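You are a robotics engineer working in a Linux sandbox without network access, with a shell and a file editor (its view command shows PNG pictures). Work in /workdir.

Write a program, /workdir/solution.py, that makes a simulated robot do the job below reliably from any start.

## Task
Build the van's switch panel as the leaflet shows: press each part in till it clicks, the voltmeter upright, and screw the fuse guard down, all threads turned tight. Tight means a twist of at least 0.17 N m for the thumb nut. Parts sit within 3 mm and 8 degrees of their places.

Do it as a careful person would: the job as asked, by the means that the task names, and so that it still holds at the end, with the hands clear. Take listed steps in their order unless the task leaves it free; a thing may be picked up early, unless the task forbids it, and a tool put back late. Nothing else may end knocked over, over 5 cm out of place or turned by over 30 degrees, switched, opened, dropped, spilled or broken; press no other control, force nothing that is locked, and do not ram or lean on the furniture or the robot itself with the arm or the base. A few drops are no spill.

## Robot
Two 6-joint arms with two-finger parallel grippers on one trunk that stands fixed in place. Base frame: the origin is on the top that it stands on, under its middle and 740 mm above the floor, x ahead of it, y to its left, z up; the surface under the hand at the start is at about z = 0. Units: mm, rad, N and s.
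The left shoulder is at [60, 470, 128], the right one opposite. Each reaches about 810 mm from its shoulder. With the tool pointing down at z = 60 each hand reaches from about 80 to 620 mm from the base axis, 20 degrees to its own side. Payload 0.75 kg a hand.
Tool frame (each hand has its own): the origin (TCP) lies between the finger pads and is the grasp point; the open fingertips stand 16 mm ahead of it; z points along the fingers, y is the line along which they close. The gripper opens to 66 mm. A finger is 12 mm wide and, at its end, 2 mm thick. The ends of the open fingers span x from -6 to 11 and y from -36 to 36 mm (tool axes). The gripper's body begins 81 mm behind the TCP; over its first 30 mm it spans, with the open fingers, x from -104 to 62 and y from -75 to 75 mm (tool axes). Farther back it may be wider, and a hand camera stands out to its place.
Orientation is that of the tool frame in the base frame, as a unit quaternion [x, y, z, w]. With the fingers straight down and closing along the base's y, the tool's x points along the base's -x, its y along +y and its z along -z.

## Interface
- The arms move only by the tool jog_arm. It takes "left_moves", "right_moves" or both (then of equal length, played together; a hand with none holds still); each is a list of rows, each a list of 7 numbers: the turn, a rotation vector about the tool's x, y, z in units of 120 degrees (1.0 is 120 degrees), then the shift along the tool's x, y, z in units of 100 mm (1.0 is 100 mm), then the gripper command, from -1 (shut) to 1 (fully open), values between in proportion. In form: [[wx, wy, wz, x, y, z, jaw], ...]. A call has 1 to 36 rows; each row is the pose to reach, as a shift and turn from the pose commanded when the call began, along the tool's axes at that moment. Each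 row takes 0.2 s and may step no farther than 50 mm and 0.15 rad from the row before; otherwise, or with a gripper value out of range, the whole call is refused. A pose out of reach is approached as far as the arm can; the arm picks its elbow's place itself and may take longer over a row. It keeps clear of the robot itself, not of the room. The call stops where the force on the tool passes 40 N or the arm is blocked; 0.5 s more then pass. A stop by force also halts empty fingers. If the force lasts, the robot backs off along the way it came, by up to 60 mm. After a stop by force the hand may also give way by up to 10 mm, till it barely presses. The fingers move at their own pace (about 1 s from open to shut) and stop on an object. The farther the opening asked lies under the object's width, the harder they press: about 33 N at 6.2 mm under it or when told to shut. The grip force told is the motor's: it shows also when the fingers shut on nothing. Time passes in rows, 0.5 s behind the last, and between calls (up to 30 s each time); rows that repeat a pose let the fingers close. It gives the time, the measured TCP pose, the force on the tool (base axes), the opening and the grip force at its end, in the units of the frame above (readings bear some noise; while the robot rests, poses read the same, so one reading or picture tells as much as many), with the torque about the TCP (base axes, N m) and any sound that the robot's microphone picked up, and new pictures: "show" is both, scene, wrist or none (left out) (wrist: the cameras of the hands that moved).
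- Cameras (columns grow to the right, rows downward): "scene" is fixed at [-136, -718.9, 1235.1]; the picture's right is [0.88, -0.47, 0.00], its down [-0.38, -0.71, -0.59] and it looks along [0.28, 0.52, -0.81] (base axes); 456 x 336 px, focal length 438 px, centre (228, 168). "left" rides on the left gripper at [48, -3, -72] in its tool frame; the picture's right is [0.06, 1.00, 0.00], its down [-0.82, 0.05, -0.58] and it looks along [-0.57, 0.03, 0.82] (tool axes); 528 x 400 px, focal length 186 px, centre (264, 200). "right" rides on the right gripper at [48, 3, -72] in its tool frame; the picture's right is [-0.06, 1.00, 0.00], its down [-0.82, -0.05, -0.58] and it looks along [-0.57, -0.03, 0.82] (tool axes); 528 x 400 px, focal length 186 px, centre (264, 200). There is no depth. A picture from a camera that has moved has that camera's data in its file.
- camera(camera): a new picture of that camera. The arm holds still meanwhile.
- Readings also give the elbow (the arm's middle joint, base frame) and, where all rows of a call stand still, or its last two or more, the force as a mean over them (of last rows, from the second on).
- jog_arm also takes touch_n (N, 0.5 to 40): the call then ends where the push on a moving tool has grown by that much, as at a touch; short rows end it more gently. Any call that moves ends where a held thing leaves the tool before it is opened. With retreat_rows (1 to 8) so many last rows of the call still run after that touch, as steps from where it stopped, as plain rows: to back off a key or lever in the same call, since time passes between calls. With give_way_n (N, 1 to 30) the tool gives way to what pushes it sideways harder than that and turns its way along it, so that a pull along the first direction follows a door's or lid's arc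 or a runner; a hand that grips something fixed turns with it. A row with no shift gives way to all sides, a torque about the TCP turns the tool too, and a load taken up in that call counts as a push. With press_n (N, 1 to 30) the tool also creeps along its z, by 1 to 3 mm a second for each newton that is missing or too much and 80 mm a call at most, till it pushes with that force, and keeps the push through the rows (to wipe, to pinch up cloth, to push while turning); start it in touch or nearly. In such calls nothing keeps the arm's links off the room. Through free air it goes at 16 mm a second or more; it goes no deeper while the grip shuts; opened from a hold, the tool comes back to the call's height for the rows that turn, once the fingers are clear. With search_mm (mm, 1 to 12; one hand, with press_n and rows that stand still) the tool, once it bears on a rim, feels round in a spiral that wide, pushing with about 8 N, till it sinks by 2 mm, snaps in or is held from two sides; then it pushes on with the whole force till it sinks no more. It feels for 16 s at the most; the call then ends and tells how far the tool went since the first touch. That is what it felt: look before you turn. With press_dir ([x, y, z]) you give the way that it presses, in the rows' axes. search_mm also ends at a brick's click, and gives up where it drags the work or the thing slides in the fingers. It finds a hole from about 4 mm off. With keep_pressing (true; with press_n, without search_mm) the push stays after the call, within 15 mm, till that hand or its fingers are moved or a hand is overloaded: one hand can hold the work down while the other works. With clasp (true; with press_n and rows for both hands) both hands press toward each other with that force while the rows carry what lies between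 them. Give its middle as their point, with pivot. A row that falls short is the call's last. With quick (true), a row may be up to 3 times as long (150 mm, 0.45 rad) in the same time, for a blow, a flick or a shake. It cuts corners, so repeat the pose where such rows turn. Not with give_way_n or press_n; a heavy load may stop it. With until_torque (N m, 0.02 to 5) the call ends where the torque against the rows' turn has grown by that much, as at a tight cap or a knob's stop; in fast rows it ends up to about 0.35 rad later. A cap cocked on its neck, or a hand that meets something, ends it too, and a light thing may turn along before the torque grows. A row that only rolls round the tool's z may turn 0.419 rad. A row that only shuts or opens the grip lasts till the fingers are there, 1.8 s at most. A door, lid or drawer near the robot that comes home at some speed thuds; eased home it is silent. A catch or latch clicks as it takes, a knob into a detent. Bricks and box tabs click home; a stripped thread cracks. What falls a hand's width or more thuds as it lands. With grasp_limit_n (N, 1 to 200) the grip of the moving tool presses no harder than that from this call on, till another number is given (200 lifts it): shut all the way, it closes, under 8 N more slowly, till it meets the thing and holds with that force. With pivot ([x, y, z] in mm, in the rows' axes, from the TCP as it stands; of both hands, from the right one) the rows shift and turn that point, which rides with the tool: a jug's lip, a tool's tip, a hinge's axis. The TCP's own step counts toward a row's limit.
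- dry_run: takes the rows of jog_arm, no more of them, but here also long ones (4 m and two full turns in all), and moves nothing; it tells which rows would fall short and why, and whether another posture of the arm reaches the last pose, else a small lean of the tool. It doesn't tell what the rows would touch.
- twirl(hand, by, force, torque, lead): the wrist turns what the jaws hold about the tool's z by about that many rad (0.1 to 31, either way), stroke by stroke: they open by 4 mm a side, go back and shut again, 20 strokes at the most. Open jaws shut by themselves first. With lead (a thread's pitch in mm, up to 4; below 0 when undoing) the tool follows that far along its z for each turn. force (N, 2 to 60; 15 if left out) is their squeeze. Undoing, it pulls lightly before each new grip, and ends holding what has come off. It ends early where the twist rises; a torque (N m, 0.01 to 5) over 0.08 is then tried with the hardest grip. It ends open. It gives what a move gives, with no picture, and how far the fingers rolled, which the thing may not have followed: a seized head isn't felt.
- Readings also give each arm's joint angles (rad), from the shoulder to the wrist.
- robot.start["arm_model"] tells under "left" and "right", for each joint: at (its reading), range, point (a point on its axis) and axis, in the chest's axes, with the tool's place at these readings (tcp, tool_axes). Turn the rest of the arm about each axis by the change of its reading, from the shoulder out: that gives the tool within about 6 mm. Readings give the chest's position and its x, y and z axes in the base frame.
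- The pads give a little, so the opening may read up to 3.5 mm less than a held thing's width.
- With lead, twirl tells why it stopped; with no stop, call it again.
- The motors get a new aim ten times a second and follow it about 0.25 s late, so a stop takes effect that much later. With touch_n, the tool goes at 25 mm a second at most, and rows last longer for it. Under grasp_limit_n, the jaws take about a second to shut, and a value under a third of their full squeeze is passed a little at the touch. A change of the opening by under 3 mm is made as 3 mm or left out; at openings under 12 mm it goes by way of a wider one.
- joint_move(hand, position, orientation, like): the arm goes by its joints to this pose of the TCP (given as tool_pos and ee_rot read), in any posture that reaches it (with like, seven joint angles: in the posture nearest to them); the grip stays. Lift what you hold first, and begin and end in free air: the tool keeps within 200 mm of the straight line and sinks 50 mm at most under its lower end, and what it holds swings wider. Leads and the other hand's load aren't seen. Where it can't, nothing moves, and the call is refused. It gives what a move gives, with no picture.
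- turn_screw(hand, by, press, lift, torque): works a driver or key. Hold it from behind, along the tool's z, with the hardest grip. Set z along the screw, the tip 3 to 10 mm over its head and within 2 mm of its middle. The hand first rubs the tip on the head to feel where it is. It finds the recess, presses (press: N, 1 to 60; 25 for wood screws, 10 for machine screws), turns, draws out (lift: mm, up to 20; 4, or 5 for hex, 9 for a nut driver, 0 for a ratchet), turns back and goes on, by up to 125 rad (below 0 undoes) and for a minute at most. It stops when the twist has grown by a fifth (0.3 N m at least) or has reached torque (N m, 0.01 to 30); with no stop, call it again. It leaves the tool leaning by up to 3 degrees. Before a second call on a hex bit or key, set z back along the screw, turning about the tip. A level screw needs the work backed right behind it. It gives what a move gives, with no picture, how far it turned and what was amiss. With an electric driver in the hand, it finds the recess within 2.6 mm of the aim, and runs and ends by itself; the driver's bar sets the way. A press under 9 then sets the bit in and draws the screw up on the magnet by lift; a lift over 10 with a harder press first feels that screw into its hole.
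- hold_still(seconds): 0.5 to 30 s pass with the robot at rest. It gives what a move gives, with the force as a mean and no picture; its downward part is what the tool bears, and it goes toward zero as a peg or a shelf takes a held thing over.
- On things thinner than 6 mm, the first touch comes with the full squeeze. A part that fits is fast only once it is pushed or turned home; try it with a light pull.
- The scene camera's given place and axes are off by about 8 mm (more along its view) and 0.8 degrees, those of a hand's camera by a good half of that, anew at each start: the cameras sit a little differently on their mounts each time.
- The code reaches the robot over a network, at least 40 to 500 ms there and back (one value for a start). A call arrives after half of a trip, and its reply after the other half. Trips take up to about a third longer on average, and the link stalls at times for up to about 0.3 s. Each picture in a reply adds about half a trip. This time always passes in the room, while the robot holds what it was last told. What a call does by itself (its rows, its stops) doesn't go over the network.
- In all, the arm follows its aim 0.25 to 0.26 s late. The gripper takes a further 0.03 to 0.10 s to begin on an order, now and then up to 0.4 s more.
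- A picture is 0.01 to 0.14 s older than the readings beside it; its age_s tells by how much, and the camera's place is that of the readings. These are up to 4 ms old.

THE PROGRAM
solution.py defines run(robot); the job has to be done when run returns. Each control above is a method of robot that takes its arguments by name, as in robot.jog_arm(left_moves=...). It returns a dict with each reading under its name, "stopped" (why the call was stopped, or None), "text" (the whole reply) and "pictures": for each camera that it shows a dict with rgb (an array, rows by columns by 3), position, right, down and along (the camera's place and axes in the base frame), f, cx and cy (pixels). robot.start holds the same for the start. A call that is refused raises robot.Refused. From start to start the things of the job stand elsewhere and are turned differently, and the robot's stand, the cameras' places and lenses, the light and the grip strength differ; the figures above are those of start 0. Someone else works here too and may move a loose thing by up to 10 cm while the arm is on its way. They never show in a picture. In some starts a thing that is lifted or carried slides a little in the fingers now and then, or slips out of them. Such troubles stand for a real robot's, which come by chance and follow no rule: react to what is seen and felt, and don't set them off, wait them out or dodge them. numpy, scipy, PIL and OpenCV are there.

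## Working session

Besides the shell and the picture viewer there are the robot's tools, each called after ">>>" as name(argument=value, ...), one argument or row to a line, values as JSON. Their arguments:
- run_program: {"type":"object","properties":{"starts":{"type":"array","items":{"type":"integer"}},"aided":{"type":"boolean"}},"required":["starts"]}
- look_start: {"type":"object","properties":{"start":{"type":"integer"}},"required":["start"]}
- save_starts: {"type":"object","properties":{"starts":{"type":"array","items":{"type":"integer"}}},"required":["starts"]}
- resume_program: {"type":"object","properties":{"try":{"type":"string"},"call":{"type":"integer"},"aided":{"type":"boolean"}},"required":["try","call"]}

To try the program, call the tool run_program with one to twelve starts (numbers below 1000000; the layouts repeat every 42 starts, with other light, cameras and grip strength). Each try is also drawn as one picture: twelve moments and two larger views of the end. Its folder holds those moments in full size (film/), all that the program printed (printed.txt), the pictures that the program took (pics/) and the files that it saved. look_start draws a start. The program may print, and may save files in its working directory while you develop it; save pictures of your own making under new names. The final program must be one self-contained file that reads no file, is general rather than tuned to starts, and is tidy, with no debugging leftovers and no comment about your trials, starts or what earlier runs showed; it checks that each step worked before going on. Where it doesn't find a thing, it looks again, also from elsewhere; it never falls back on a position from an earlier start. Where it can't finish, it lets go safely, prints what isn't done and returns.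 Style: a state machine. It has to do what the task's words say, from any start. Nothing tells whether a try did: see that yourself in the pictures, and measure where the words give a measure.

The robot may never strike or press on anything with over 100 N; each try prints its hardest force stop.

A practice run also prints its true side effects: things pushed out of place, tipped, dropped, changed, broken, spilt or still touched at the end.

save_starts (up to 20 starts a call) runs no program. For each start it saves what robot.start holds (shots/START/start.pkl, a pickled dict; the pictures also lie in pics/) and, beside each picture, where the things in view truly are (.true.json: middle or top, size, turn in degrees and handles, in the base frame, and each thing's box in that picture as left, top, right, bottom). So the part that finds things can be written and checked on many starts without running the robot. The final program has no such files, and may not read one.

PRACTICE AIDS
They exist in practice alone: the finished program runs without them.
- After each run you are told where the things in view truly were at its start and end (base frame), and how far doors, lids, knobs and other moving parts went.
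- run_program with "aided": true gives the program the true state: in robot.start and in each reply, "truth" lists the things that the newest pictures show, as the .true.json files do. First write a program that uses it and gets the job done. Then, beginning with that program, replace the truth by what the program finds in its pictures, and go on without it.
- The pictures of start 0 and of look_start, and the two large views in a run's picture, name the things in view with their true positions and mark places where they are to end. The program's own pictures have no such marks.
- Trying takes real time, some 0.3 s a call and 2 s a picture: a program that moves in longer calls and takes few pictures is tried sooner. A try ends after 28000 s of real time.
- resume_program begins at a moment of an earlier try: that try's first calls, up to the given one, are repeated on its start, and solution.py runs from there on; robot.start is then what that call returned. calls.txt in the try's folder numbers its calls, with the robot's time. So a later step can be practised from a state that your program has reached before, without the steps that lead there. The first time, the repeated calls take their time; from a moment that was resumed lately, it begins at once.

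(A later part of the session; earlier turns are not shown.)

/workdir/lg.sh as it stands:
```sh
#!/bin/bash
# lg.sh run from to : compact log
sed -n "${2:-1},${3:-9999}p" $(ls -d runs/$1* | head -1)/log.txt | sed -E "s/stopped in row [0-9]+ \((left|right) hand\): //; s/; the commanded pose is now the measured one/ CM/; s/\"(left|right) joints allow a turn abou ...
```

>>> run_program(
  starts=[0,1,2,3,4,5,7,8,9,10],
  aided=true,
)

```text
start 0: the program ran to its end; ended at 825 s after 204 calls; force stops 0; side effects: none; picture: runs/022_start0/film.png
truly, at the start (base frame, mm): fuse guard middle [406.0, -302.0, 18.0], turned 93.0 degrees; rocker module middle [180.0, 392.0, 17.0], turned 173.0 degrees; rocker module middle [196.0, 271.0, 21.0], turned -17.0 degrees; rocker module middle [175.0, 180.0, 16.0], turned -172.0 degrees; rocker module middle [374.0, 304.0, 21.0], turned 13.0 degrees; blade fuse middle [411.0, 255.0, 12.0], turned 69.0 degrees; blade fuse middle [434.0, 398.0, 12.0], turned 173.0 degrees; blade fuse middle [237.0, 407.0, 12.0], turned 142.0 degrees; blade fuse middle [320.0, 323.0, 12.0], turned 8.0 degrees; voltmeter middle [216.0, -268.0, 26.0], turned -161.0 degrees; charging module middle [503.0, -289.0, 17.0], turned -89.0 degrees; outlet module middle [199.0, -198.0, 26.0], turned 79.0 degrees; dimmer knob middle [326.0, -374.0, 17.0], turned -8.0 degrees; thumb nut middle [345.0, -316.0, 16.0], turned 87.0 degrees; thumb nut middle [286.0, -456.0, 12.0], turned -33.0 degrees; switch console middle [340.0, -20.0, 45.0], turned -90.0 degrees
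truly, at the end (base frame, mm): fuse guard middle [294.0, 30.0, 62.0], turned 90.0 degrees; rocker module middle [178.0, 392.0, 17.0], turned 173.0 degrees; rocker module middle [196.0, 271.0, 21.0], turned -17.0 degrees; rocker module middle [175.0, 180.0, 15.0], turned -173.0 degrees; rocker module middle [374.0, 305.0, 21.0], turned 13.0 degrees; blade fuse middle [412.0, 255.0, 12.0], turned 69.0 degrees; blade fuse middle [320.0, 324.0, 12.0], turned 8.0 degrees; voltmeter middle [216.0, -268.0, 26.0], turned -161.0 degrees; charging module middle [503.0, -289.0, 17.0], turned -89.0 degrees; outlet module middle [199.0, -198.0, 26.0], turned 79.0 degrees; dimmer knob middle [326.0, -374.0, 17.0], turned -8.0 degrees; thumb nut middle [294.0, 121.0, 79.0], turned -22.0 degrees; thumb nut middle [294.0, -60.0, 81.0], turned 166.0 degrees; orange t-shirt middle [398.0, -757.0, 32.0], its own corners (two of the hem, then the upper outer ends) [[337.0, -761.0, 2.0], [390.0, -755.0, 1.0], [431.0, -858.0, 1.0], [347.0, -682.0, 1.0]], the middle of its top edge [481.0, -766.0, 3.0], 18% lying open
left nut: the fingers met something on their way
The panel is built.

start 1: the program ran to its end; ended at 919 s after 180 calls; force stops 0; side effects: none; picture: runs/022_start1/film.png
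truly, at the start (base frame, mm): fuse guard middle [442.0, -312.0, 18.0], turned -86.0 degrees; rocker module middle [410.0, 210.0, 21.0], turned -28.0 degrees; rocker module middle [259.0, 283.0, 21.0], turned -152.0 degrees; rocker module middle [434.0, 378.0, 21.0], turned -58.0 degrees; rocker module middle [176.0, 376.0, 17.0], turned 167.0 degrees; blade fuse middle [306.0, 172.0, 12.0], turned 28.0 degrees; blade fuse middle [442.0, 280.0, 12.0], turned -68.0 degrees; blade fuse middle [384.0, 315.0, 12.0], turned 68.0 degrees; blade fuse middle [223.0, 102.0, 12.0], turned 82.0 degrees; voltmeter middle [346.0, -271.0, 26.0], turned -28.0 degrees; charging module middle [231.0, -81.0, 26.0], turned -173.0 degrees; outlet module middle [287.0, -392.0, 26.0], turned -21.0 degrees; dimmer knob middle [168.0, -293.0, 12.0], turned -88.0 degrees; thumb nut middle [244.0, -235.0, 16.0], turned 23.0 degrees; thumb nut middle [376.0, -456.0, 12.0], turned -7.0 degrees; switch console middle [340.0, -20.0, 45.0], turned -90.0 degrees
truly, at the end (base frame, mm): fuse guard middle [293.0, 28.0, 62.0], turned -90.0 degrees; rocker module middle [410.0, 210.0, 21.0], turned -28.0 degrees; rocker module middle [260.0, 283.0, 21.0], turned -152.0 degrees; rocker module middle [434.0, 378.0, 21.0], turned -58.0 degrees; rocker module middle [175.0, 376.0, 17.0], turned 167.0 degrees; blade fuse middle [306.0, 172.0, 12.0], turned 28.0 degrees; blade fuse middle [442.0, 280.0, 12.0], turned -68.0 degrees; blade fuse middle [385.0, 315.0, 12.0], turned 68.0 degrees; blade fuse middle [223.0, 102.0, 12.0], turned 82.0 degrees; charging module middle [231.0, -81.0, 26.0], turned -173.0 degrees; outlet module middle [287.0, -392.0, 26.0], turned -21.0 degrees; dimmer knob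 middle [168.0, -293.0, 12.0], turned -88.0 degrees; thumb nut middle [293.0, -62.0, 77.0], turned -19.0 degrees; thumb nut middle [293.0, 119.0, 79.0], turned -119.0 degrees; orange t-shirt middle [398.0, -757.0, 32.0], its own corners (two of the hem, then the upper outer ends) [[337.0, -761.0, 2.0], [390.0, -755.0, 1.0], [431.0, -858.0, 1.0], [347.0, -682.0, 1.0]], the middle of its top edge [481.0, -766.0, 3.0], 18% lying open
The panel is built.

start 2: the program ran to its end; ended at 947 s after 219 calls; force stops 0; side effects: none; picture: runs/022_start2/film.png
truly, at the start (base frame, mm): fuse guard middle [405.0, -330.0, 18.0], turned -88.0 degrees; rocker module middle [206.0, -40.0, 21.0], turned 111.0 degrees; rocker module middle [195.0, 183.0, 20.0], turned -168.0 degrees; rocker module middle [303.0, 280.0, 21.0], turned -175.0 degrees; rocker module middle [255.0, 424.0, 17.0], turned 101.0 degrees; blade fuse middle [467.0, 233.0, 12.0], turned -54.0 degrees; blade fuse middle [395.0, 378.0, 12.0], turned 118.0 degrees; blade fuse middle [381.0, 278.0, 12.0], turned -102.0 degrees; blade fuse middle [400.0, 207.0, 12.0], turned -24.0 degrees; voltmeter middle [267.0, -303.0, 26.0], turned -16.0 degrees; charging module middle [333.0, -322.0, 26.0], turned 10.0 degrees; outlet module middle [193.0, -298.0, 26.0], turned 95.0 degrees; dimmer knob middle [238.0, -226.0, 17.0], turned 5.0 degrees; thumb nut middle [225.0, -166.0, 16.0], turned -131.0 degrees; thumb nut middle [198.0, -115.0, 16.0], turned -90.0 degrees; switch console middle [340.0, -20.0, 45.0], turned -90.0 degrees
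truly, at the end (base frame, mm): fuse guard middle [294.0, 30.0, 62.0], turned 90.0 degrees; rocker module middle [206.0, -39.0, 21.0], turned 111.0 degrees; rocker module middle [195.0, 184.0, 20.0], turned -168.0 degrees; rocker module middle [303.0, 280.0, 21.0], turned -175.0 degrees; rocker module middle [255.0, 424.0, 17.0], turned 102.0 degrees; blade fuse middle [467.0, 233.0, 12.0], turned -54.0 degrees; blade fuse middle [395.0, 378.0, 12.0], turned 118.0 degrees; voltmeter middle [267.0, -303.0, 26.0], turned -16.0 degrees; charging module middle [333.0, -322.0, 26.0], turned 10.0 degrees; outlet module middle [193.0, -298.0, 26.0], turned 95.0 degrees; dimmer knob middle [238.0, -226.0, 17.0], turned 5.0 degrees; thumb nut middle [294.0, -61.0, 79.0], turned 107.0 degrees; thumb nut middle [294.0, 120.0, 80.0], turned 175.0 degrees; orange t-shirt middle [398.0, -757.0, 32.0], its own corners (two of the hem, then the upper outer ends) [[337.0, -761.0, 2.0], [390.0, -755.0, 1.0], [431.0, -858.0, 1.0], [347.0, -682.0, 1.0]], the middle of its top edge [481.0, -766.0, 3.0], 18% lying open
getting ready: the left camera does not show the fingers where they belong
guard: it does not lie as it did
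guard: it is not where it was seen
The panel is built.

start 3: the program ran to its end; ended at 1152 s after 429 calls; force stops 0; side effects: none; picture: runs/022_start3/film.png
truly, at the start (base frame, mm): fuse guard middle [406.0, -409.0, 18.0], turned 72.0 degrees; rocker module middle [308.0, 378.0, 21.0], turned 44.0 degrees; rocker module middle [195.0, 246.0, 21.0], turned -67.0 degrees; rocker module middle [298.0, 303.0, 21.0], turned 96.0 degrees; rocker module middle [409.0, 285.0, 21.0], turned 154.0 degrees; blade fuse middle [185.0, 178.0, 7.0], turned -91.0 degrees; blade fuse middle [181.0, 56.0, 7.0], turned -53.0 degrees; blade fuse middle [411.0, 369.0, 12.0], turned 81.0 degrees; blade fuse middle [388.0, 407.0, 12.0], turned 106.0 degrees; voltmeter middle [163.0, -171.0, 16.0], turned -85.0 degrees; charging module middle [220.0, -392.0, 26.0], turned -76.0 degrees; outlet module middle [379.0, -248.0, 26.0], turned 67.0 degrees; dimmer knob middle [302.0, -442.0, 17.0], turned 65.0 degrees; thumb nut middle [223.0, -252.0, 16.0], turned 58.0 degrees; thumb nut middle [439.0, -267.0, 16.0], turned 3.0 degrees; switch console middle [340.0, -20.0, 45.0], turned -90.0 degrees
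truly, at the end (base frame, mm): fuse guard middle [406.0, -409.0, 18.0], turned 72.0 degrees; rocker module middle [308.0, 378.0, 21.0], turned 44.0 degrees; rocker module middle [299.0, 303.0, 21.0], turned 96.0 degrees; rocker module middle [409.0, 285.0, 21.0], turned 154.0 degrees; blade fuse middle [294.0, 88.0, 56.0], turned 90.0 degrees; blade fuse middle [293.0, 49.0, 61.0], turned 90.0 degrees; blade fuse middle [411.0, 369.0, 12.0], turned 81.0 degrees; blade fuse middle [388.0, 407.0, 12.0], turned 106.0 degrees; voltmeter middle [173.0, -168.0, 17.0], turned -84.0 degrees; charging module middle [220.0, -392.0, 26.0], turned -76.0 degrees; outlet module middle [379.0, -248.0, 26.0], turned 67.0 degrees; dimmer knob middle [302.0, -442.0, 17.0], turned 65.0 degrees; thumb nut middle [223.0, -252.0, 16.0], turned 58.0 degrees; thumb nut middle [439.0, -267.0, 16.0], turned 3.0 degrees; switch console middle [340.0, -20.0, 45.0], turned -90.0 degrees; switch kit board middle [330.0, -20.0, 11.0], turned -90.0 degrees
getting ready: the right camera does not show the fingers where they belong
orange fuse: it has shifted in the fingers
red fuse: it does not lie as it did
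red fuse: there is no way to grip it
red fuse: the fingers met something on their way
red fuse: the fingers met something on their way
red fuse: it did not find its way in
red fuse: it did not find its way in
red fuse: it is not where it was seen

start 4: the program ran to its end; ended at 1106 s after 539 calls; force stops 1, the hardest at 40 N; side effects: sp fuse2 is still touched; picture: runs/022_start4/film.png
truly, at the start (base frame, mm): fuse guard middle [405.0, -280.0, 18.0], turned -88.0 degrees; rocker module middle [386.0, 335.0, 21.0], turned -3.0 degrees; rocker module middle [211.0, 272.0, 21.0], turned -50.0 degrees; rocker module middle [257.0, 344.0, 21.0], turned -13.0 degrees; rocker module middle [200.0, 41.0, 21.0], turned 45.0 degrees; blade fuse middle [417.0, 415.0, 12.0], turned -164.0 degrees; blade fuse middle [325.0, 445.0, 12.0], turned 10.0 degrees; blade fuse middle [283.0, 475.0, 10.0], turned -179.0 degrees; blade fuse middle [190.0, 466.0, 7.0], turned -179.0 degrees; voltmeter middle [225.0, -314.0, 26.0], turned 69.0 degrees; charging module middle [223.0, -394.0, 26.0], turned 42.0 degrees; outlet module middle [323.0, -212.0, 26.0], turned -151.0 degrees; dimmer knob middle [191.0, -173.0, 17.0], turned 135.0 degrees; thumb nut middle [461.0, -269.0, 16.0], turned -161.0 degrees; thumb nut middle [469.0, -320.0, 16.0], turned -131.0 degrees; switch console middle [340.0, 30.0, 45.0], turned -90.0 degrees
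truly, at the end (base frame, mm): fuse guard middle [405.0, -280.0, 18.0], turned -88.0 degrees; rocker module middle [387.0, 334.0, 21.0], turned -3.0 degrees; rocker module middle [211.0, 272.0, 21.0], turned -50.0 degrees; rocker module middle [258.0, 343.0, 21.0], turned -13.0 degrees; rocker module middle [201.0, 41.0, 21.0], turned 44.0 degrees; blade fuse middle [295.0, 137.0, 56.0], turned 90.0 degrees; blade fuse middle [295.0, 100.0, 99.0], turned 90.0 degrees; blade fuse middle [190.0, 468.0, 6.0], turned -179.0 degrees; voltmeter middle [225.0, -314.0, 26.0], turned 69.0 degrees; charging module middle [223.0, -394.0, 26.0], turned 42.0 degrees; outlet module middle [323.0, -212.0, 26.0], turned -151.0 degrees; dimmer knob middle [191.0, -173.0, 17.0], turned 135.0 degrees; thumb nut middle [461.0, -269.0, 16.0], turned -161.0 degrees; thumb nut middle [469.0, -320.0, 16.0], turned -131.0 degrees; switch console middle [340.0, 30.0, 45.0], turned -90.0 degrees; switch kit board middle [330.0, 30.0, 11.0], turned -90.0 degrees
orange fuse: it did not find its way in
orange fuse: it did not find its way in
orange fuse: it did not find its way in
orange fuse: it did not find its way in
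orange fuse: the left arm was stopped: stopped in row 2 (left hand): the force on the tool passed its limit at 40 N (the readings are from after the stop); the commanded pose is now the measured one
red fuse: it does not lie as it did
red fuse: it does not lie as it did
red fuse: it has shifted in the fingers
red fuse: it does not lie as it did
red fuse: it has shifted in the fingers

start 5: the program ran to its end; ended at 1114 s after 502 calls; force stops 1, the hardest at 41 N; side effects: none; picture: runs/022_start5/film.png
truly, at the start (base frame, mm): fuse guard middle [405.0, -330.0, 18.0], turned -88.0 degrees; rocker module middle [440.0, 375.0, 21.0], turned 75.0 degrees; rocker module middle [198.0, 69.0, 21.0], turned -4.0 degrees; rocker module middle [177.0, 266.0, 17.0], turned 162.0 degrees; rocker module middle [420.0, 217.0, 21.0], turned 18.0 degrees; blade fuse middle [240.0, 348.0, 12.0], turned 57.0 degrees; blade fuse middle [296.0, 185.0, 12.0], turned -64.0 degrees; blade fuse middle [245.0, 69.0, 12.0], turned -42.0 degrees; voltmeter middle [489.0, -343.0, 16.0], turned -77.0 degrees; charging module middle [336.0, -419.0, 26.0], turned 77.0 degrees; outlet module middle [238.0, -284.0, 26.0], turned 39.0 degrees; dimmer knob middle [313.0, -274.0, 17.0], turned -175.0 degrees; thumb nut middle [464.0, -278.0, 16.0], turned -87.0 degrees; thumb nut middle [195.0, -432.0, 16.0], turned 123.0 degrees; switch console middle [340.0, -20.0, 45.0], turned -90.0 degrees; switch kit board middle [330.0, -20.0, 11.0], turned -90.0 degrees
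truly, at the end (base frame, mm): fuse guard middle [405.0, -330.0, 18.0], turned -88.0 degrees; rocker module middle [440.0, 375.0, 21.0], turned 75.0 degrees; rocker module middle [198.0, 69.0, 21.0], turned -4.0 degrees; rocker module middle [176.0, 267.0, 17.0], turned 161.0 degrees; rocker module middle [420.0, 217.0, 21.0], turned 18.0 degrees; blade fuse middle [294.0, 87.0, 58.0], turned 89.0 degrees; blade fuse middle [296.0, 185.0, 12.0], turned -64.0 degrees; blade fuse middle [245.0, 69.0, 12.0], turned -42.0 degrees; blade fuse middle [191.0, 198.0, 12.0], turned 107.0 degrees; voltmeter middle [489.0, -343.0, 16.0], turned -77.0 degrees; charging module middle [336.0, -419.0, 26.0], turned 77.0 degrees; outlet module middle [238.0, -284.0, 26.0], turned 39.0 degrees; dimmer knob middle [313.0, -274.0, 17.0], turned -175.0 degrees; thumb nut middle [464.0, -278.0, 16.0], turned -87.0 degrees; thumb nut middle [195.0, -432.0, 16.0], turned 123.0 degrees; switch console middle [340.0, -20.0, 45.0], turned -90.0 degrees
orange fuse: it has shifted in the fingers
orange fuse: it has shifted in the fingers
orange fuse: it did not find its way in
orange fuse: it did not find its way in
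orange fuse: it did not find its way in
orange fuse: it did not find its way in
orange fuse: the left arm was stopped: stopped in row 2 (left hand): the force on the tool passed its limit at 41 N (the readings are from after the stop); the commanded pose is now the measured one

start 7: the program ran to its end; ended at 1117 s after 396 calls; force stops 0; side effects: none; picture: runs/022_start7/film.png
truly, at the start (base frame, mm): fuse guard middle [439.0, -391.0, 18.0], turned 70.0 degrees; rocker module middle [193.0, -75.0, 21.0], turned -122.0 degrees; rocker module middle [223.0, 168.0, 21.0], turned 38.0 degrees; rocker module middle [175.0, 245.0, 17.0], turned 172.0 degrees; rocker module middle [289.0, 245.0, 21.0], turned 112.0 degrees; blade fuse middle [272.0, 159.0, 12.0], turned 0.0 degrees; blade fuse middle [423.0, 265.0, 12.0], turned -27.0 degrees; blade fuse middle [177.0, 403.0, 3.0], turned 165.0 degrees; blade fuse middle [388.0, 279.0, 12.0], turned 28.0 degrees; voltmeter middle [213.0, -353.0, 26.0], turned 7.0 degrees; charging module middle [231.0, -427.0, 26.0], turned -100.0 degrees; outlet module middle [305.0, -306.0, 26.0], turned -119.0 degrees; dimmer knob middle [191.0, 28.0, 17.0], turned 60.0 degrees; thumb nut middle [281.0, -461.0, 9.0], turned -22.0 degrees; thumb nut middle [301.0, -399.0, 16.0], turned -108.0 degrees; switch console middle [340.0, -20.0, 45.0], turned -90.0 degrees
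truly, at the end (base frame, mm): fuse guard middle [439.0, -391.0, 18.0], turned 70.0 degrees; rocker module middle [192.0, -76.0, 21.0], turned -117.0 degrees; rocker module middle [223.0, 167.0, 21.0], turned 38.0 degrees; rocker module middle [174.0, 245.0, 17.0], turned 172.0 degrees; rocker module middle [289.0, 245.0, 21.0], turned 112.0 degrees; blade fuse middle [294.0, 91.0, 63.0], turned -84.0 degrees; blade fuse middle [423.0, 265.0, 12.0], turned -27.0 degrees; blade fuse middle [177.0, 403.0, 3.0], turned 165.0 degrees; blade fuse middle [388.0, 279.0, 12.0], turned 28.0 degrees; voltmeter middle [213.0, -353.0, 26.0], turned 7.0 degrees; charging module middle [231.0, -427.0, 26.0], turned -100.0 degrees; outlet module middle [305.0, -306.0, 26.0], turned -119.0 degrees; dimmer knob middle [191.0, 28.0, 17.0], turned 60.0 degrees; thumb nut middle [281.0, -461.0, 8.0], turned -21.0 degrees; thumb nut middle [301.0, -399.0, 16.0], turned -108.0 degrees; switch console middle [340.0, -20.0, 45.0], turned -90.0 degrees
orange fuse: it has shifted in the fingers
orange fuse: it has shifted in the fingers
orange fuse: it has shifted in the fingers
orange fuse: it did not find its way in
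orange fuse: it has shifted in the fingers
orange fuse: it did not find its way in
orange fuse: the left arm was stopped: stopped in row 2 (left hand): the held thing left the tool; the commanded pose is now the measured one
orange fuse: it is not where it was seen

start 8: the program ran to its end; ended at 1237 s after 263 calls; force stops 0; side effects: none; picture: runs/022_start8/film.png
truly, at the start (base frame, mm): fuse guard middle [295.0, -321.0, 18.0], turned -178.0 degrees; rocker module middle [175.0, 256.0, 15.0], turned -180.0 degrees; rocker module middle [448.0, 290.0, 21.0], turned -64.0 degrees; rocker module middle [223.0, 190.0, 21.0], turned -151.0 degrees; rocker module middle [176.0, 389.0, 17.0], turned -163.0 degrees; blade fuse middle [187.0, 46.0, 10.0], turned -43.0 degrees; blade fuse middle [225.0, 307.0, 12.0], turned -18.0 degrees; blade fuse middle [213.0, 130.0, 12.0], turned -4.0 degrees; blade fuse middle [361.0, 353.0, 12.0], turned 25.0 degrees; voltmeter middle [211.0, -5.0, 26.0], turned 166.0 degrees; charging module middle [242.0, -482.0, 16.0], turned 175.0 degrees; dimmer knob middle [194.0, -382.0, 17.0], turned 124.0 degrees; thumb nut middle [181.0, -437.0, 10.0], turned 44.0 degrees; thumb nut middle [325.0, -386.0, 16.0], turned -90.0 degrees; switch console middle [340.0, -20.0, 45.0], turned -90.0 degrees; switch kit board middle [330.0, -20.0, 11.0], turned -90.0 degrees
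truly, at the end (base frame, mm): fuse guard middle [293.0, 29.0, 62.0], turned -91.0 degrees; rocker module middle [174.0, 256.0, 15.0], turned 180.0 degrees; rocker module middle [448.0, 290.0, 21.0], turned -64.0 degrees; rocker module middle [223.0, 190.0, 21.0], turned -151.0 degrees; rocker module middle [174.0, 389.0, 17.0], turned -161.0 degrees; blade fuse middle [185.0, 46.0, 9.0], turned -38.0 degrees; blade fuse middle [225.0, 307.0, 12.0], turned -18.0 degrees; blade fuse middle [213.0, 130.0, 12.0], turned -4.0 degrees; blade fuse middle [361.0, 353.0, 12.0], turned 25.0 degrees; voltmeter middle [211.0, -5.0, 26.0], turned 166.0 degrees; outlet module middle [461.0, -384.0, 26.0], turned 174.0 degrees; thumb nut middle [293.0, -62.0, 79.0], turned 104.0 degrees; thumb nut middle [293.0, 119.0, 77.0], turned -94.0 degrees; switch console middle [339.0, -21.0, 45.0], turned -90.0 degrees; switch kit board middle [330.0, -20.0, 11.0], turned -90.0 degrees; switch panel leaflet middle [604.0, 70.0, 133.0], turned -92.0 degrees

start 9: the program ran to its end; ended at 972 s after 201 calls; force stops 0; side effects: none; picture: runs/022_start9/film.png
truly, at the start (base frame, mm): rocker module middle [376.0, 308.0, 21.0], turned 3.0 degrees; rocker module middle [297.0, 343.0, 21.0], turned -22.0 degrees; rocker module middle [394.0, 399.0, 21.0], turned -106.0 degrees; rocker module middle [251.0, 194.0, 21.0], turned -138.0 degrees; blade fuse middle [464.0, 246.0, 12.0], turned 176.0 degrees; blade fuse middle [253.0, 290.0, 12.0], turned -118.0 degrees; blade fuse middle [234.0, 364.0, 12.0], turned 60.0 degrees; blade fuse middle [347.0, 405.0, 12.0], turned -16.0 degrees; voltmeter middle [379.0, -290.0, 26.0], turned -114.0 degrees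; charging module middle [221.0, -422.0, 26.0], turned 53.0 degrees; outlet module middle [206.0, -258.0, 26.0], turned -18.0 degrees; dimmer knob middle [206.0, -85.0, 17.0], turned 21.0 degrees; thumb nut middle [315.0, -262.0, 16.0], turned 171.0 degrees; thumb nut middle [351.0, -434.0, 16.0], turned -166.0 degrees; switch console middle [340.0, -20.0, 45.0], turned -90.0 degrees; switch kit board middle [330.0, -20.0, 11.0], turned -90.0 degrees
truly, at the end (base frame, mm): fuse guard middle [294.0, 29.0, 62.0], turned -90.0 degrees; rocker module middle [376.0, 308.0, 21.0], turned 3.0 degrees; rocker module middle [297.0, 343.0, 21.0], turned -22.0 degrees; rocker module middle [394.0, 399.0, 21.0], turned -105.0 degrees; rocker module middle [252.0, 194.0, 21.0], turned -138.0 degrees; blade fuse middle [464.0, 246.0, 12.0], turned 176.0 degrees; blade fuse middle [253.0, 290.0, 12.0], turned -118.0 degrees; blade fuse middle [234.0, 364.0, 12.0], turned 60.0 degrees; blade fuse middle [347.0, 405.0, 12.0], turned -16.0 degrees; voltmeter middle [379.0, -290.0, 26.0], turned -114.0 degrees; charging module middle [221.0, -422.0, 26.0], turned 53.0 degrees; outlet module middle [206.0, -258.0, 26.0], turned -18.0 degrees; dimmer knob middle [206.0, -85.0, 17.0], turned 21.0 degrees; thumb nut middle [293.0, -61.0, 80.0], turned -10.0 degrees; thumb nut middle [294.0, 120.0, 77.0], turned 108.0 degrees; orange t-shirt middle [398.0, -757.0, 32.0], its own corners (two of the hem, then the upper outer ends) [[337.0, -761.0, 2.0], [390.0, -755.0, 1.0], [431.0, -858.0, 1.0], [347.0, -682.0, 1.0]], the middle of its top edge [481.0, -766.0, 3.0], 18% lying open
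right nut: it is not where it was seen
The panel is built.

start 10: the program ran to its end; ended at 789 s after 216 calls; force stops 0; side effects: none; picture: runs/022_start10/film.png
truly, at the start (base frame, mm): fuse guard middle [368.0, -497.0, 18.0], turned 124.0 degrees; rocker module middle [229.0, -8.0, 21.0], turned -12.0 degrees; rocker module middle [192.0, 194.0, 20.0], turned 100.0 degrees; rocker module middle [433.0, 338.0, 21.0], turned -48.0 degrees; rocker module middle [213.0, 125.0, 21.0], turned 37.0 degrees; blade fuse middle [173.0, 24.0, 3.0], turned 119.0 degrees; blade fuse middle [375.0, 357.0, 12.0], turned -64.0 degrees; blade fuse middle [447.0, 255.0, 12.0], turned 32.0 degrees; blade fuse middle [222.0, 55.0, 12.0], turned -102.0 degrees; voltmeter middle [219.0, -72.0, 26.0], turned -174.0 degrees; charging module middle [206.0, -472.0, 26.0], turned -37.0 degrees; outlet module middle [210.0, -357.0, 26.0], turned 160.0 degrees; dimmer knob middle [264.0, -398.0, 17.0], turned 93.0 degrees; thumb nut middle [482.0, -350.0, 12.0], turned 94.0 degrees; thumb nut middle [235.0, -174.0, 16.0], turned -93.0 degrees; switch console middle [340.0, -70.0, 45.0], turned -90.0 degrees
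truly, at the end (base frame, mm): fuse guard middle [293.0, -20.0, 62.0], turned 90.0 degrees; rocker module middle [229.0, -8.0, 21.0], turned -12.0 degrees; rocker module middle [192.0, 194.0, 20.0], turned 100.0 degrees; rocker module middle [433.0, 338.0, 21.0], turned -48.0 degrees; rocker module middle [213.0, 125.0, 21.0], turned 37.0 degrees; blade fuse middle [173.0, 24.0, 3.0], turned 119.0 degrees; blade fuse middle [222.0, 55.0, 12.0], turned -102.0 degrees; voltmeter middle [219.0, -72.0, 26.0], turned -174.0 degrees; charging module middle [206.0, -472.0, 26.0], turned -37.0 degrees; outlet module middle [210.0, -357.0, 26.0], turned 160.0 degrees; dimmer knob middle [264.0, -398.0, 17.0], turned 93.0 degrees; thumb nut middle [338.0, 65.0, 60.0], turned 26.0 degrees; thumb nut middle [294.0, -111.0, 77.0], turned -17.0 degrees; orange t-shirt middle [398.0, -807.0, 32.0], its own corners (two of the hem, then the upper outer ends) [[337.0, -811.0, 2.0], [390.0, -805.0, 1.0], [431.0, -908.0, 1.0], [347.0, -732.0, 1.0]], the middle of its top edge [481.0, -816.0, 3.0], 18% lying open
The panel is built.
```

```bash
cd /workdir; grep -n "insert \[guard" runs/022_start1/log.txt | head -1; ./lg.sh 022_start1/ 18 200 330 | grep -v "^{\|^close\|^pre\|^at gr"
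```

```text
32:== insert [guard] call 62 t 267.7 cpu 35 view 45sed: can't read runs/022_start1/calls.txt/log.txt: Not a directory
```

```bash
cd /workdir && ./lg.sh 022_start1 18 200 420 | grep -v "^{\|^close\|^pre\|^at gr"
```

```text
found blue fuse 0.68 [-117.42 121.85 11.37] 90
found guard 0.57 [103.01 -291.41 18.8] 0
lost: []
== locate [guard] call 47 t 202.2
== pick [guard] call 52 t 253.0
plan 0.0 right tilt 0 lean 0 True 10.0
hand v44 q 0.60 [102.8 -288.8 49.] [-0. -0. 0. -0.07 -0.04 -0.06] 25.0 truth [101. -290. 47.] yaw -85.0 tilt 0
decide 0.0 [-46. 49.5 62.7] 0.22
== insert [guard] call 62 t 267.7
hand v45 q 0.48 [-45.8 48.5 90.2] [0. -0. -0. -0.03 -0.07 -0.02] 25.0 truth [-45. 48. 89.] yaw -90.0 tilt 1
console [-0.34 -0.15 0.17]
lower 23.0 [0.34 0.22 24.82] [0.3 1.9 -1.]
lower 20.5 [-0.45 -0.19 22.27] [0.7 0.4 -0.1]
lower 16.5 [0.86 -0.2 17.68] [-0.3 0.4 0.1]
lower 12.5 [0.05 0.27 13.17] [0.1 0.3 -0.4]
lower 8.5 [-0.45 0.43 9.78] [0.8 0. 0.]
lower 4.5 [0.75 0.38 7.08] [1.4 2.8 0.2]
seat v46 q 0.57 [-45.9 49.3 62.] [0.01 0. 0. -0.22 -0.13 -0.73] truth [-46. 49. 62.] yaw -90.0 tilt 0
== done [guard] call 80 t 294.2
== locate [left nut] call 80 t 294.2
== pick [left nut] call 84 t 313.6
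plan 4.6 right tilt 15 lean 35 True 10.0
hand v51 q 0.64 [38.7 -436.1 41.9] [-0. 0. -0. 0.05 0.08 0.07] 23.4 truth [37. -437. 41.] yaw -8.0 tilt 50
decide 3.1 [-112. 0. 15.5] 14.80
== put_down [left nut] call 93 t 333.5
hand v52 q 0.79 [-112.3 0.1 35.5] [-0. 0. -0. 0.01 0.06 0.05] 23.4 truth [-112. 0. 36.] yaw -103.0 tilt 1
put [-0.16 -0.49 -0.02] [0.1 0.7 1.6]
== locate [left nut] call 101 t 359.9
== pick [left nut] call 106 t 378.9
plan 0.0 left tilt 0 lean 1 True 10.0
hand v57 q 0.75 [-113.1 -1.1 41.7] [0. -0. 0. -0.05 -0.14 -0.07] 23.8 truth [-113. -1. 42.] yaw -104.0 tilt 0
decide 0.0 [-46. 140. 78.2] 0.16
== insert [left nut] call 117 t 405.2
hand v58 q 0.77 [-46.2 140.1 91.2] [0. -0. 0. 0.04 -0.11 -0.07] 23.8 truth [-45. 140. 92.] yaw -109.0 tilt 1
console [-0.07 0.08 0.14]
== screw [left nut] call 120 t 411.8
lower 5.0 [-0.24 -0.09 4.28] [0. -0.4 4.]
lower 2.5 [-0.27 -0.05 4.36] [0.1 -1.2 2.6]
lower 0 [-0.29 -0.04 4.24] [-1.6 2.3 11.9]
hand v59 q 0.81 [-46.4 140. 82.6] [-0. -0. 0. -0.02 0.06 0.03] 23.7 truth [-46. 140. 83.] yaw -111.0 tilt 0
reply None {'went': [0.1, 0.1, -0.5]} [4.4 -6.4 4.1] 23.7 [-0.01 0.01 -0. -0.03 0.06 3.57]
t: 434.2
left_tool_pos: [292.6, 123.4, 98.9]
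left_ee_rot: [0.99, -0.08, -0.02, 0.01]
left_ft_force: [4.4, -6.4, 4.1]
left_mean force: [-0.66, -0.62, 6.64]
left_moment: [0.08, -0.02, 0.06]
left_opening: 23.7
left_grip_force: 30.4
left_joint angles: [0.94, 0.26, 0.0, 1.65, 0.07, 1.22, -2.38]

hand v60 q 0.77 [-46.3 140.1 82.] [-0. -0. 0. -0.04 0.15 0.09] 23.7 truth [-46. 140. 83.] yaw -114.0 tilt 0
reply None {'fingers rolled': 3.00, 'strokes': 3} [0. -0.3 0.5] 38.0 [-1.16 0.67 3.76] [-0.02, -0.04, 0.04]
t: 459.0
left_tool_pos: [291.7, 123.6, 99.1]
left_ee_rot: [0.99, -0.00, -0.03, 0.00]
left_ft_force: [0.0, -0.3, 0.5]
left_mean force: [-0.14, -0.2, 0.56]
left_moment: [-0.02, -0.04, 0.04]
left_opening: 38.0
left_grip_force: 0.1
left_joint angles: [0.95, 0.28, 0.0, 1.62, 0.06, 1.26, -2.22]
left_elbow: [141.8, 354.9, 398.9]
right_tool_pos: [226.8, -418.4, 229.0]
right_ee_rot: [0.00, 1.0, 
truth [-46. 140. 83.] yaw 74.0 tilt 0
reply None {'fingers rolled': 6.00, 'strokes': 3} [0.5 0.2 -0.6] 37.6 [-0.6 1.58 1.54] [-0.02, -0.02, 0.05]
t: 487.4
left_tool_pos: [292.2, 124.5, 96.8]
left_ee_rot: [0.98, 0.14, -0.03, -0.00]
left_ft_force: [0.5, 0.2, -0.6]
left_mean force: [0.0, -0.25, -0.74]
left_moment: [-0.02, -0.02, 0.05]
left_opening: 37.6
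left_grip_force: 0.1
left_joint angles: [0.95, 0.29, 0.0, 1.62, 0.06, 1.26, -1.92]
left_elbow: [142.8, 353.9, 397.9]
right_tool_pos: [226.8, -418.5, 229.1]
right_ee_rot: [0.00, 1.0, 0
truth [-46. 140. 82.] yaw 89.0 tilt 0
reply None {'fingers rolled': 15.49, 'strokes': 7} [1.4 0.1 0.6] 37.4 [-2.09 -5.69 -5.83] [0.03, 0.0, 0.06]
t: 559.7
left_tool_pos: [290.7, 117.2, 89.4]
left_ee_rot: [0.74, 0.66, -0.02, -0.03]
left_ft_force: [1.4, 0.1, 0.6]
left_mean force: [0.05, -0.17, 0.25]
left_moment: [0.03, 0.0, 0.06]
left_opening: 37.4
left_grip_force: 0.1
left_joint angles: [0.96, 0.32, 0.0, 1.60, 0.05, 1.26, -0.74]
left_elbow: [146.1, 346.0, 394.2]
right_tool_pos: [226.8, -418.5, 229.2]
right_ee_rot: [0.00, 1.0, 0.01
truth [-47. 141. 80.] yaw -24.0 tilt 0
reply the grip shut on nothing {'fingers rolled': 1.92, 'strokes': 2} [-2.4 2.5 2.7] 22.2 [-7.9 5.24 -10.49] [-0.02, 0.12, 0.02]
t: 580.7
left_tool_pos: [285.1, 127.6, 85.0]
left_ee_rot: [0.27, 0.96, -0.00, -0.05]
left_ft_force: [-2.4, 2.5, 2.7]
left_mean force: [-2.99, 3.27, 3.41]
left_moment: [-0.02, 0.12, 0.02]
left_opening: 22.2
left_grip_force: 13.4
left_joint angles: [0.95, 0.30, 0.0, 1.65, 0.07, 1.26, 0.38]
left_elbow: [145.0, 349.9, 395.9]
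right_tool_pos: [226.8, -418.5, 229.2]
right_ee_rot: [0.00, 1.0, 0.
truth [-46. 140. 79.] yaw -122.0 tilt 0
truth [-46. 139. 79.] yaw -119.0 tilt 0
== done [left nut] call 140 t 586.7
== locate [right nut] call 140 t 586.7
== pick [right nut] call 145 t 611.7
plan 0.0 right tilt 0 lean 1 True 10.0
hand v70 q 0.63 [-95.6 -216.4 45.6] [0. 0. -0. -0.02 -0.13 -0.07] 23.7 truth [-96. -217. 45.] yaw 23.0 tilt 0
decide 0.0 [-46. -41. 78.2] 0.13
== insert [right nut] call 153 t 624.7
hand v71 q 0.61 [-46.5 -41.5 91.1] [0. 0. -0. 0.04 -0.12 -0.07] 23.7 truth [-46. -42. 90.] yaw 7.0 tilt 1
console [-0.4 0.32 -0.11]
== screw [right nut] call 156 t 630.8
lower 5.0 [-0.08 -0.48 6.6] [-0.2 -0.3 5.2]
lower 2.5 [0.01 -0.52 6.58] [-1.6 -1.7 11.]
hand v72 q 0.59 [-46.3 -41.2 84.7] [-0. 0. -0. 0.05 0.02 0.01] 23.7 truth [-46. -41. 83.] yaw 9.0 tilt 0
reply None {'went': [0.0, 0.1, -0.7]} [3.8 6.2 5.7] 23.4 [0.01 -0. -0.01 0.07 0.08 5.78]
t: 654.4
left_tool_pos: [226.4, 378.2, 229.7]
left_ee_rot: [-0.04, 0.99, -0.02, -0.02]
left_ft_force: [1.1, 0.3, -0.1]
left_mean force: [0.39, -0.2, 0.15]
left_moment: [-0.01, 0.05, -0.01]
left_opening: 35.1
left_grip_force: 0.0
left_joint angles: [0.43, -0.54, 0.0, 2.07, 0.06, 1.64, 0.52]
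hand v73 q 0.60 [-46.3 -40.5 83.9] [-0. 0. -0. 0.02 0.06 0.03] 23.4 truth [-46. -41. 83.] yaw 11.0 tilt 0
reply None {'fingers rolled': 3.00, 'strokes': 2} [0.1 -0.1 -0.2] 37.4 [-2.21 -3.03 1.2] [0.02, -0.01, 0.04]
t: 662.9
left_tool_pos: [226.2, 378.2, 229.5]
left_ee_rot: [-0.04, 0.99, -0.02, -0.02]
left_ft_force: [0.5, 0.5, 0.9]
left_mean force: [0.38, -0.29, 0.21]
left_moment: [-0.02, 0.01, 0.0]
left_opening: 35.1
left_grip_force: 0.1
left_joint angles: [0.43, -0.54, 0.0, 2.07, 0.06, 1.64, 0.52]
left_elbow: [-35.0, 514.9, 415.2]
right_tool_pos: [288.5, -60.6, 90.4]
right_ee_rot: [0.66, 0.74, 0.
truth [-46. -41. 83.] yaw -157.0 tilt 0
reply None {'fingers rolled': 6.00, 'strokes': 3} [-0.2 -0.8 0.8] 37.6 [-0.79 3.78 0.94] [0.03, -0.04, 0.01]
t: 692.3
left_tool_pos: [226.0, 378.1, 229.6]
left_ee_rot: [-0.04, 0.99, -0.02, -0.02]
left_ft_force: [0.9, 0.2, -0.1]
left_mean force: [0.13, -0.06, -0.07]
left_moment: [-0.03, -0.02, 0.0]
left_opening: 35.1
left_grip_force: 0.0
left_joint angles: [0.44, -0.55, 0.0, 2.07, 0.06, 1.64, 0.52]
left_elbow: [-35.9, 514.8, 415.1]
```

```bash
cd /workdir && for s in 0 1 2 8 9 10; do echo "#### $s"; awk '/== screw/{p=1} /== done/{p=0} p' runs/022_start$s/log.txt | grep -v "^left_\|^right_\|^t: \|^hand\|^$\|^left$\|^ri\|^le" | sed -E "s/ cpu.*//; s/([0-9]\.[0-9])[0-9]+/\1/g; s/  */ /g; s/\[ /[/g; s/ \]/]/g; s/'fingers rolled'/rolled/; s/reply //" | awk '/^truth/{printf " | %s\n",$0; next} /^lower/{printf "%s %s%s%s;",$2,$3,$4,$5; next} {printf "%s ",$0} END{print ""}' | cut -c1-420; done
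```

```text
#### 0
== screw [left nut] call 144 t 468.0 5.0 [-0.10.45.2];2.5 [-0.00.45.1];None {rolled: 3.0, 'strokes': 2} [0.5 -0.2 0.2] 37.4 [-0.8 -2.3 4.1] [0.0, -0.0, 0.0]  | truth [-46. 140. 83.] yaw -63.0 tilt 0
None {rolled: 6.0, 'strokes': 4} [-0.2 -0.1 -0.3] 37.7 [0.5 -1.5 0.9] [-0.0, 0.0, -0.0]  | truth [-46. 140. 82.] yaw -47.0 tilt 0
None {rolled: 18.1, 'strokes': 7} [0.5 0.4 0.2] 37.7 [-0.9 1.0 -5.7] [-0.0, -0.0, 0.0]  | truth [-47. 141. 79.] yaw -5.0 tilt 0
the grip shut on nothing {rolled: 1.0, 'strokes': 1} [1.6 -1.6 -0.6] 27.0 [7.8 -1.9 -6.1] [0.0, -0.0, 0.1]  | truth [-46. 140. 79.] yaw -22.0 tilt 0
 | truth [-46. 140. 79.] yaw -22.0 tilt 0
== screw [right nut] call 184 t 683.7 5.0 [0.30.25.9];2.5 [0.30.15.9];None {rolled: 3.0, 'strokes': 2} [-0.3 0.7 0.2] 37.4 [0.5 0.5 -3.0] [0.0, 0.0, 0.0]  | truth [-46. -40. 83.] yaw 144.0 tilt 0
None {rolled: 6.0, 'strokes': 3} [0.4 1.2 -0.1] 37.7 [1.0 0.1 -4.8] [0.0, -0.0, 0.0]  | truth [-46. -40. 82.] yaw 161.0 tilt 0
the twist at the wrist rose to the torque asked for {rolled: 6.2, 'strokes': 7} [-1.3 -0.9 0.4] 65.9 [4.7 -15.4 -7.8] [0.0, 0.0, -0.0]  | truth [-46. -40. 81.] yaw 166.0 tilt 0
 | truth [-46. -40. 81.] yaw 166.0 tilt 0

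#### 1
== screw [left nut] call 120 t 411.8 5.0 [-0.2-0.04.2];2.5 [-0.2-0.04.3];0 [-0.2-0.04.2];None {"left joints allow a turn about the tool's z of": [0.6, -5.4], 'the left tool went since the first touch': [0.1, 0.1, -0.5]} [4.4 -6.4 4.1] 23.7 [-0.0 0.0 -0. -0.0 0.0 3.5] None {rolled: 3.0, 'strokes': 3} [0. -0.3 0.5] 38.0 [-1.1 0.6 3.7] [-0.0, -0.0, 0.0]  | truth [-46. 140. 83.] yaw 74.0 tilt 0
None {rolled: 6.0, 'strokes': 3} [0.5 0.2 -0.6] 37.6 [-0.6 1.5 1.5] [-0.0, -0.0, 0.0]  | truth [-46. 140. 82.] yaw 89.0 tilt 0
None {rolled: 15.4, 'strokes': 7} [1.4 0.1 0.6] 37.4 [-2.0 -5.6 -5.8] [0.0, 0.0, 0.0]  | truth [-47. 141. 80.] yaw -24.0 tilt 0
the grip shut on nothing {rolled: 1.9, 'strokes': 2} [-2.4 2.5 2.7] 22.2 [-7.9 5.2 -10.4] [-0.0, 0.1, 0.0]  | truth [-46. 140. 79.] yaw -122.0 tilt 0
 | truth [-46. 139. 79.] yaw -119.0 tilt 0
== screw [right nut] call 156 t 630.8 5.0 [-0.0-0.46.6];2.5 [0.0-0.56.5];None {"right joints allow a turn about the tool's z of": [3.4, -2.4], 'the right tool went since the first touch': [0.0, 0.1, -0.7]} [3.8 6.2 5.7] 23.4 [0.0 -0. -0.0 0.0 0.0 5.7] None {rolled: 3.0, 'strokes': 2} [0.1 -0.1 -0.2] 37.4 [-2.2 -3.0 1.2] [0.0, -0.0, 0.0]  | truth [-46. -41. 83.] yaw -157.0 tilt 0
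None {rolled: 6.0, 'strokes': 3} [-0.2 -0.8 0.8] 37.6 [-0.7 3.7 0.9] [0.0, -0.0, 0.0]  | truth [-46. -41. 82.] yaw -138.0 tilt 0
None {rolled: 12.6, 'strokes': 6} [-1.8 -1.1 0.1] 65.7 [4.6 -2.2 -1.1] [0.0, -0.0, 0.0]  | truth [-47. -41. 80.] yaw -88.0 tilt 0
None {rolled: 10.8, 'strokes': 3} [0.3 1.5 0.7] 66.0 [-2.6 0.3 -1.2] [0.0, 0.0, 0.0]  | truth [-47. -41. 79.] yaw 13.0 tilt 0
the twist at the wrist rose to the torque asked for {rolled: 7.1, 'strokes': 6} [0. 0.5 -0.7] 65.5 [-1.1 -2.0 -2.2] [-0.0, 0.0, -0.0]  | truth [-47. -41. 77.] yaw -19.0 tilt 0
 | truth [-47. -41. 77.] yaw -19.0 tilt 0

#### 2
== screw [left nut] call 159 t 539.2 5.0 [-0.1-1.26.1];2.5 [0.0-0.95.0];None {rolled: 3.0, 'strokes': 2} [-1. -0.8 -0.5] 37.6 [1.0 0.6 3.1] [0.0, -0.0, 0.0]  | truth [-46. 140. 83.] yaw -64.0 tilt 0
None {rolled: 6.0, 'strokes': 4} [-0.6 -0.1 -0.5] 36.6 [0.7 -1.1 0.9] [0.0, 0.0, -0.0]  | truth [-46. 140. 82.] yaw -48.0 tilt 0
the twist at the wrist rose to the torque asked for {rolled: 15.7, 'strokes': 9} [0.2 -0.3 -0.8] 66.0 [0.1 -7.0 -17.0] [0.0, 0.0, -0.0]  | truth [-46. 140. 80.] yaw 175.0 tilt 0
 | truth [-46. 140. 80.] yaw 175.0 tilt 0
== screw [right nut] call 199 t 776.6 5.0 [0.0-0.05.9];2.5 [0.1-0.05.9];None {rolled: 3.0, 'strokes': 2} [0.2 0.1 0.3] 37.6 [-0.1 1.5 -0.1] [-0.0, 0.0, 0.0]  | truth [-46. -41. 83.] yaw 115.0 tilt 0
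None {rolled: 6.0, 'strokes': 3} [0.5 0.7 -0.7] 37.7 [0.3 1.6 0.1] [-0.0, -0.0, 0.0]  | truth [-46. -41. 82.] yaw 131.0 tilt 0
None {rolled: 14.0, 'strokes': 7} [0. -1.5 -0.3] 37.6 [-3.7 -1.3 -3.9] [0.0, -0.0, 0.0]  | truth [-46. -41. 80.] yaw 48.0 tilt 0
the twist at the wrist rose to the torque asked for {rolled: 5.3, 'strokes': 6} [0.4 0.8 -0.2] 37.6 [0.5 -2.6 -4.4] [-0.0, -0.0, 0.0]  | truth [-46. -41. 79.] yaw 107.0 tilt 0
 | truth [-46. -41. 79.] yaw 107.0 tilt 0

#### 8
== screw [left nut] call 127 t 479.7 5.0 [-0.4-0.14.8];2.5 [-0.4-0.24.8];None {rolled: 3.0, 'strokes': 3} [0.2 -0.4 1.] 36.6 [-1.7 -1.1 4.7] [-0.0, 0.0, 0.0]  | truth [-47. 140. 83.] yaw 99.0 tilt 0
None {rolled: 6.0, 'strokes': 3} [0.5 -2. 0.5] 37.0 [-3.4 -2.5 4.7] [0.0, -0.0, 0.0]  | truth [-47. 140. 82.] yaw 116.0 tilt 0
None {rolled: 12.2, 'strokes': 8} [0.9 -0.7 0.2] 37.7 [-1. 0.2 2.6] [-0.0, 0.0, 0.0]  | truth [-47. 139. 80.] yaw 153.0 tilt 0
the twist at the wrist rose to the torque asked for {rolled: 16.0, 'strokes': 8} [-0.1 0.6 0.] 37.3 [-0.9 0.0 2.5] [-0.0, -0.0, -0.0]  | truth [-47. 139. 78.] yaw -94.0 tilt 0
 | truth [-47. 139. 78.] yaw -94.0 tilt 0
== screw [right nut] call 244 t 1004.8 5.0 [-0.30.05.9];2.5 [-0.10.14.9];None {rolled: 3.0, 'strokes': 2} [0.6 0.2 1.1] 37.8 [0.6 -1.4 -4.3] [-0.0, 0.0, 0.0]  | truth [-46. -41. 83.] yaw 54.0 tilt 0
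None {rolled: 6.0, 'strokes': 3} [-0.3 1.9 0.5] 37.7 [1.3 -1.2 -3.4] [-0.0, -0.0, 0.0]  | truth [-46. -41. 82.] yaw 71.0 tilt 0
None {rolled: 5.2, 'strokes': 4} [0.2 0.7 -0.6] 65.6 [-1.9 0.8 -4.4] [0.0, -0.0, 0.0]  | truth [-46. -41. 81.] yaw 129.0 tilt 0
None {rolled: 12.3, 'strokes': 7} [0.4 2. -0.1] 66.0 [1.2 -4.6 -1.9] [-0.0, 0.0, 0.0]  | truth [-47. -41. 79.] yaw 104.0 tilt 0
the twist at the wrist rose to the torque asked for {rolled: 0.2, 'strokes': 2} [-0.3 -0.2 0.3] 57.6 [-2.2 -8.4 -7.0] [-0.0, 0.0, -0.0]  | truth [-47. -41. 79.] yaw 104.0 tilt 0
 | truth [-47. -41. 79.] yaw 104.0 tilt 0

#### 9
== screw [left nut] call 129 t 423.7 5.0 [-0.00.45.0];2.5 [-0.00.54.9];None {"left joints allow a turn about the tool's z of": [0.6, -5.2], 'the left tool went since the first touch': [0.1, 0.0, -0.8]} [-1.1 3.2 4.] 23.4 [0. -0. 0. 0.4 -0.1 4.1] l None {rolled: 3.0, 'strokes': 3} [0.8 -1.5 0.6] 37.8 [1.1 0.4 4.0] [-0.0, 0.0, 0.0]  | truth [-46. 141. 83.] yaw -49.0 tilt 0
None {rolled: 6.0, 'strokes': 3} [-0.6 -0.2 0.8] 37.4 [1.7 0.4 4.4] [0.0, 0.0, 0.0]  | truth [-46. 141. 82.] yaw -33.0 tilt 0
None {rolled: 11.9, 'strokes': 6} [-0.2 -0.6 0.2] 65.5 [0.8 5.3 -4.0] [-0.0, -0.0, 0.0]  | truth [-47. 140. 80.] yaw -7.0 tilt 0
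None {rolled: 10.3, 'strokes': 6} [0.8 0. -0.7] 66.1 [-2.4 -3.0 -3.8] [-0.0, 0.0, -0.0]  | truth [-46. 140. 79.] yaw 125.0 tilt 0
the twist at the wrist rose to the torque asked for {rolled: 6.9, 'strokes': 5} [0.5 0. -0.7] 37.4 [-1.5 -0.1 -0.8] [0.0, 0.0, 0.0]  | truth [-46. 140. 77.] yaw 107.0 tilt 0
 | truth [-46. 140. 77.] yaw 107.0 tilt 0
== screw [right nut] call 179 t 786.8 5.0 [-0.0-0.26.5];2.5 [-0.1-0.26.5];None {"right joints allow a turn about the tool's z of": [3.4, -2.4], 'the right tool went since the first touch': [-0.1, 0.1, -0.6]} [4.1 6.1 4.5] 23.1 [0.0 -0.0 -0.0 -0.0 -0.1 5.8] l None {rolled: 3.0, 'strokes': 2} [1.1 1.2 0.9] 37.4 [-1.8 -2.1 2.1] [-0.0, -0.0, -0.0]  | truth [-46. -41. 83.] yaw 24.0 tilt 0
None {rolled: 6.0, 'strokes': 5} [-0.2 -0.9 0.4] 37.4 [0.3 2.5 -1.5] [-0.0, 0.0, 0.0]  | truth [-46. -41. 82.] yaw 6.0 tilt 0
None {rolled: 9.7, 'strokes': 3} [0.2 -1.1 -0.3] 65.5 [-0.2 0.8 1.4] [0.0, 0.0, 0.0]  | truth [-46. -41. 80.] yaw 171.0 tilt 0
the twist at the wrist rose to the torque asked for {rolled: 3.1, 'strokes': 4} [0.3 -1. 0.5] 37.4 [-0.1 -0.2 -5.] [0.0, -0.0, 0.0]  | truth [-47. -41. 80.] yaw -10.0 tilt 0
 | truth [-47. -41. 80.] yaw -10.0 tilt 0

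#### 10
== screw [left nut] call 156 t 510.1 5.0 [1.6-0.06.3];2.5 [1.8-0.16.2];the grip shut on nothing {rolled: 0.0, 'strokes': 0} [0.3 -0.1 -0.3] 0.0 [6.5 -5.4 7.3] [-0.0, 0.0, -0.0]  | truth [-2. 135. 60.] yaw 26.0 tilt 180
 | truth [-2. 135. 60.] yaw 26.0 tilt 180
== screw [right nut] call 194 t 603.9 5.0 [-0.0-0.86.4];2.5 [-0.1-0.86.3];None {rolled: 3.0, 'strokes': 2} [-1. 0.6 0.5] 38.2 [-1.2 0.3 0.7] [-0.0, -0.0, 0.0]  | truth [-46. -41. 83.] yaw -176.0 tilt 0
None {rolled: 6.0, 'strokes': 3} [-0.7 -0.2 0.2] 38.2 [1.0 0.9 0.5] [0.0, 0.0, -0.0]  | truth [-46. -41. 82.] yaw -161.0 tilt 0
None {rolled: 16.2, 'strokes': 6} [-0.5 -0.8 0.2] 37.8 [1.1 0.6 -0.7] [-0.0, 0.0, -0.0]  | truth [-46. -41. 79.] yaw -16.0 tilt 0
the twist at the wrist rose to the torque asked for {rolled: 13.1, 'strokes': 7} [0.1 -0.2 0.6] 37.4 [-0.3 -0.4 -2.2] [-0.0, 0.0, -0.0]  | truth [-46. -41. 77.] yaw -17.0 tilt 0
 | truth [-46. -41. 77.] yaw -17.0 tilt 0
```

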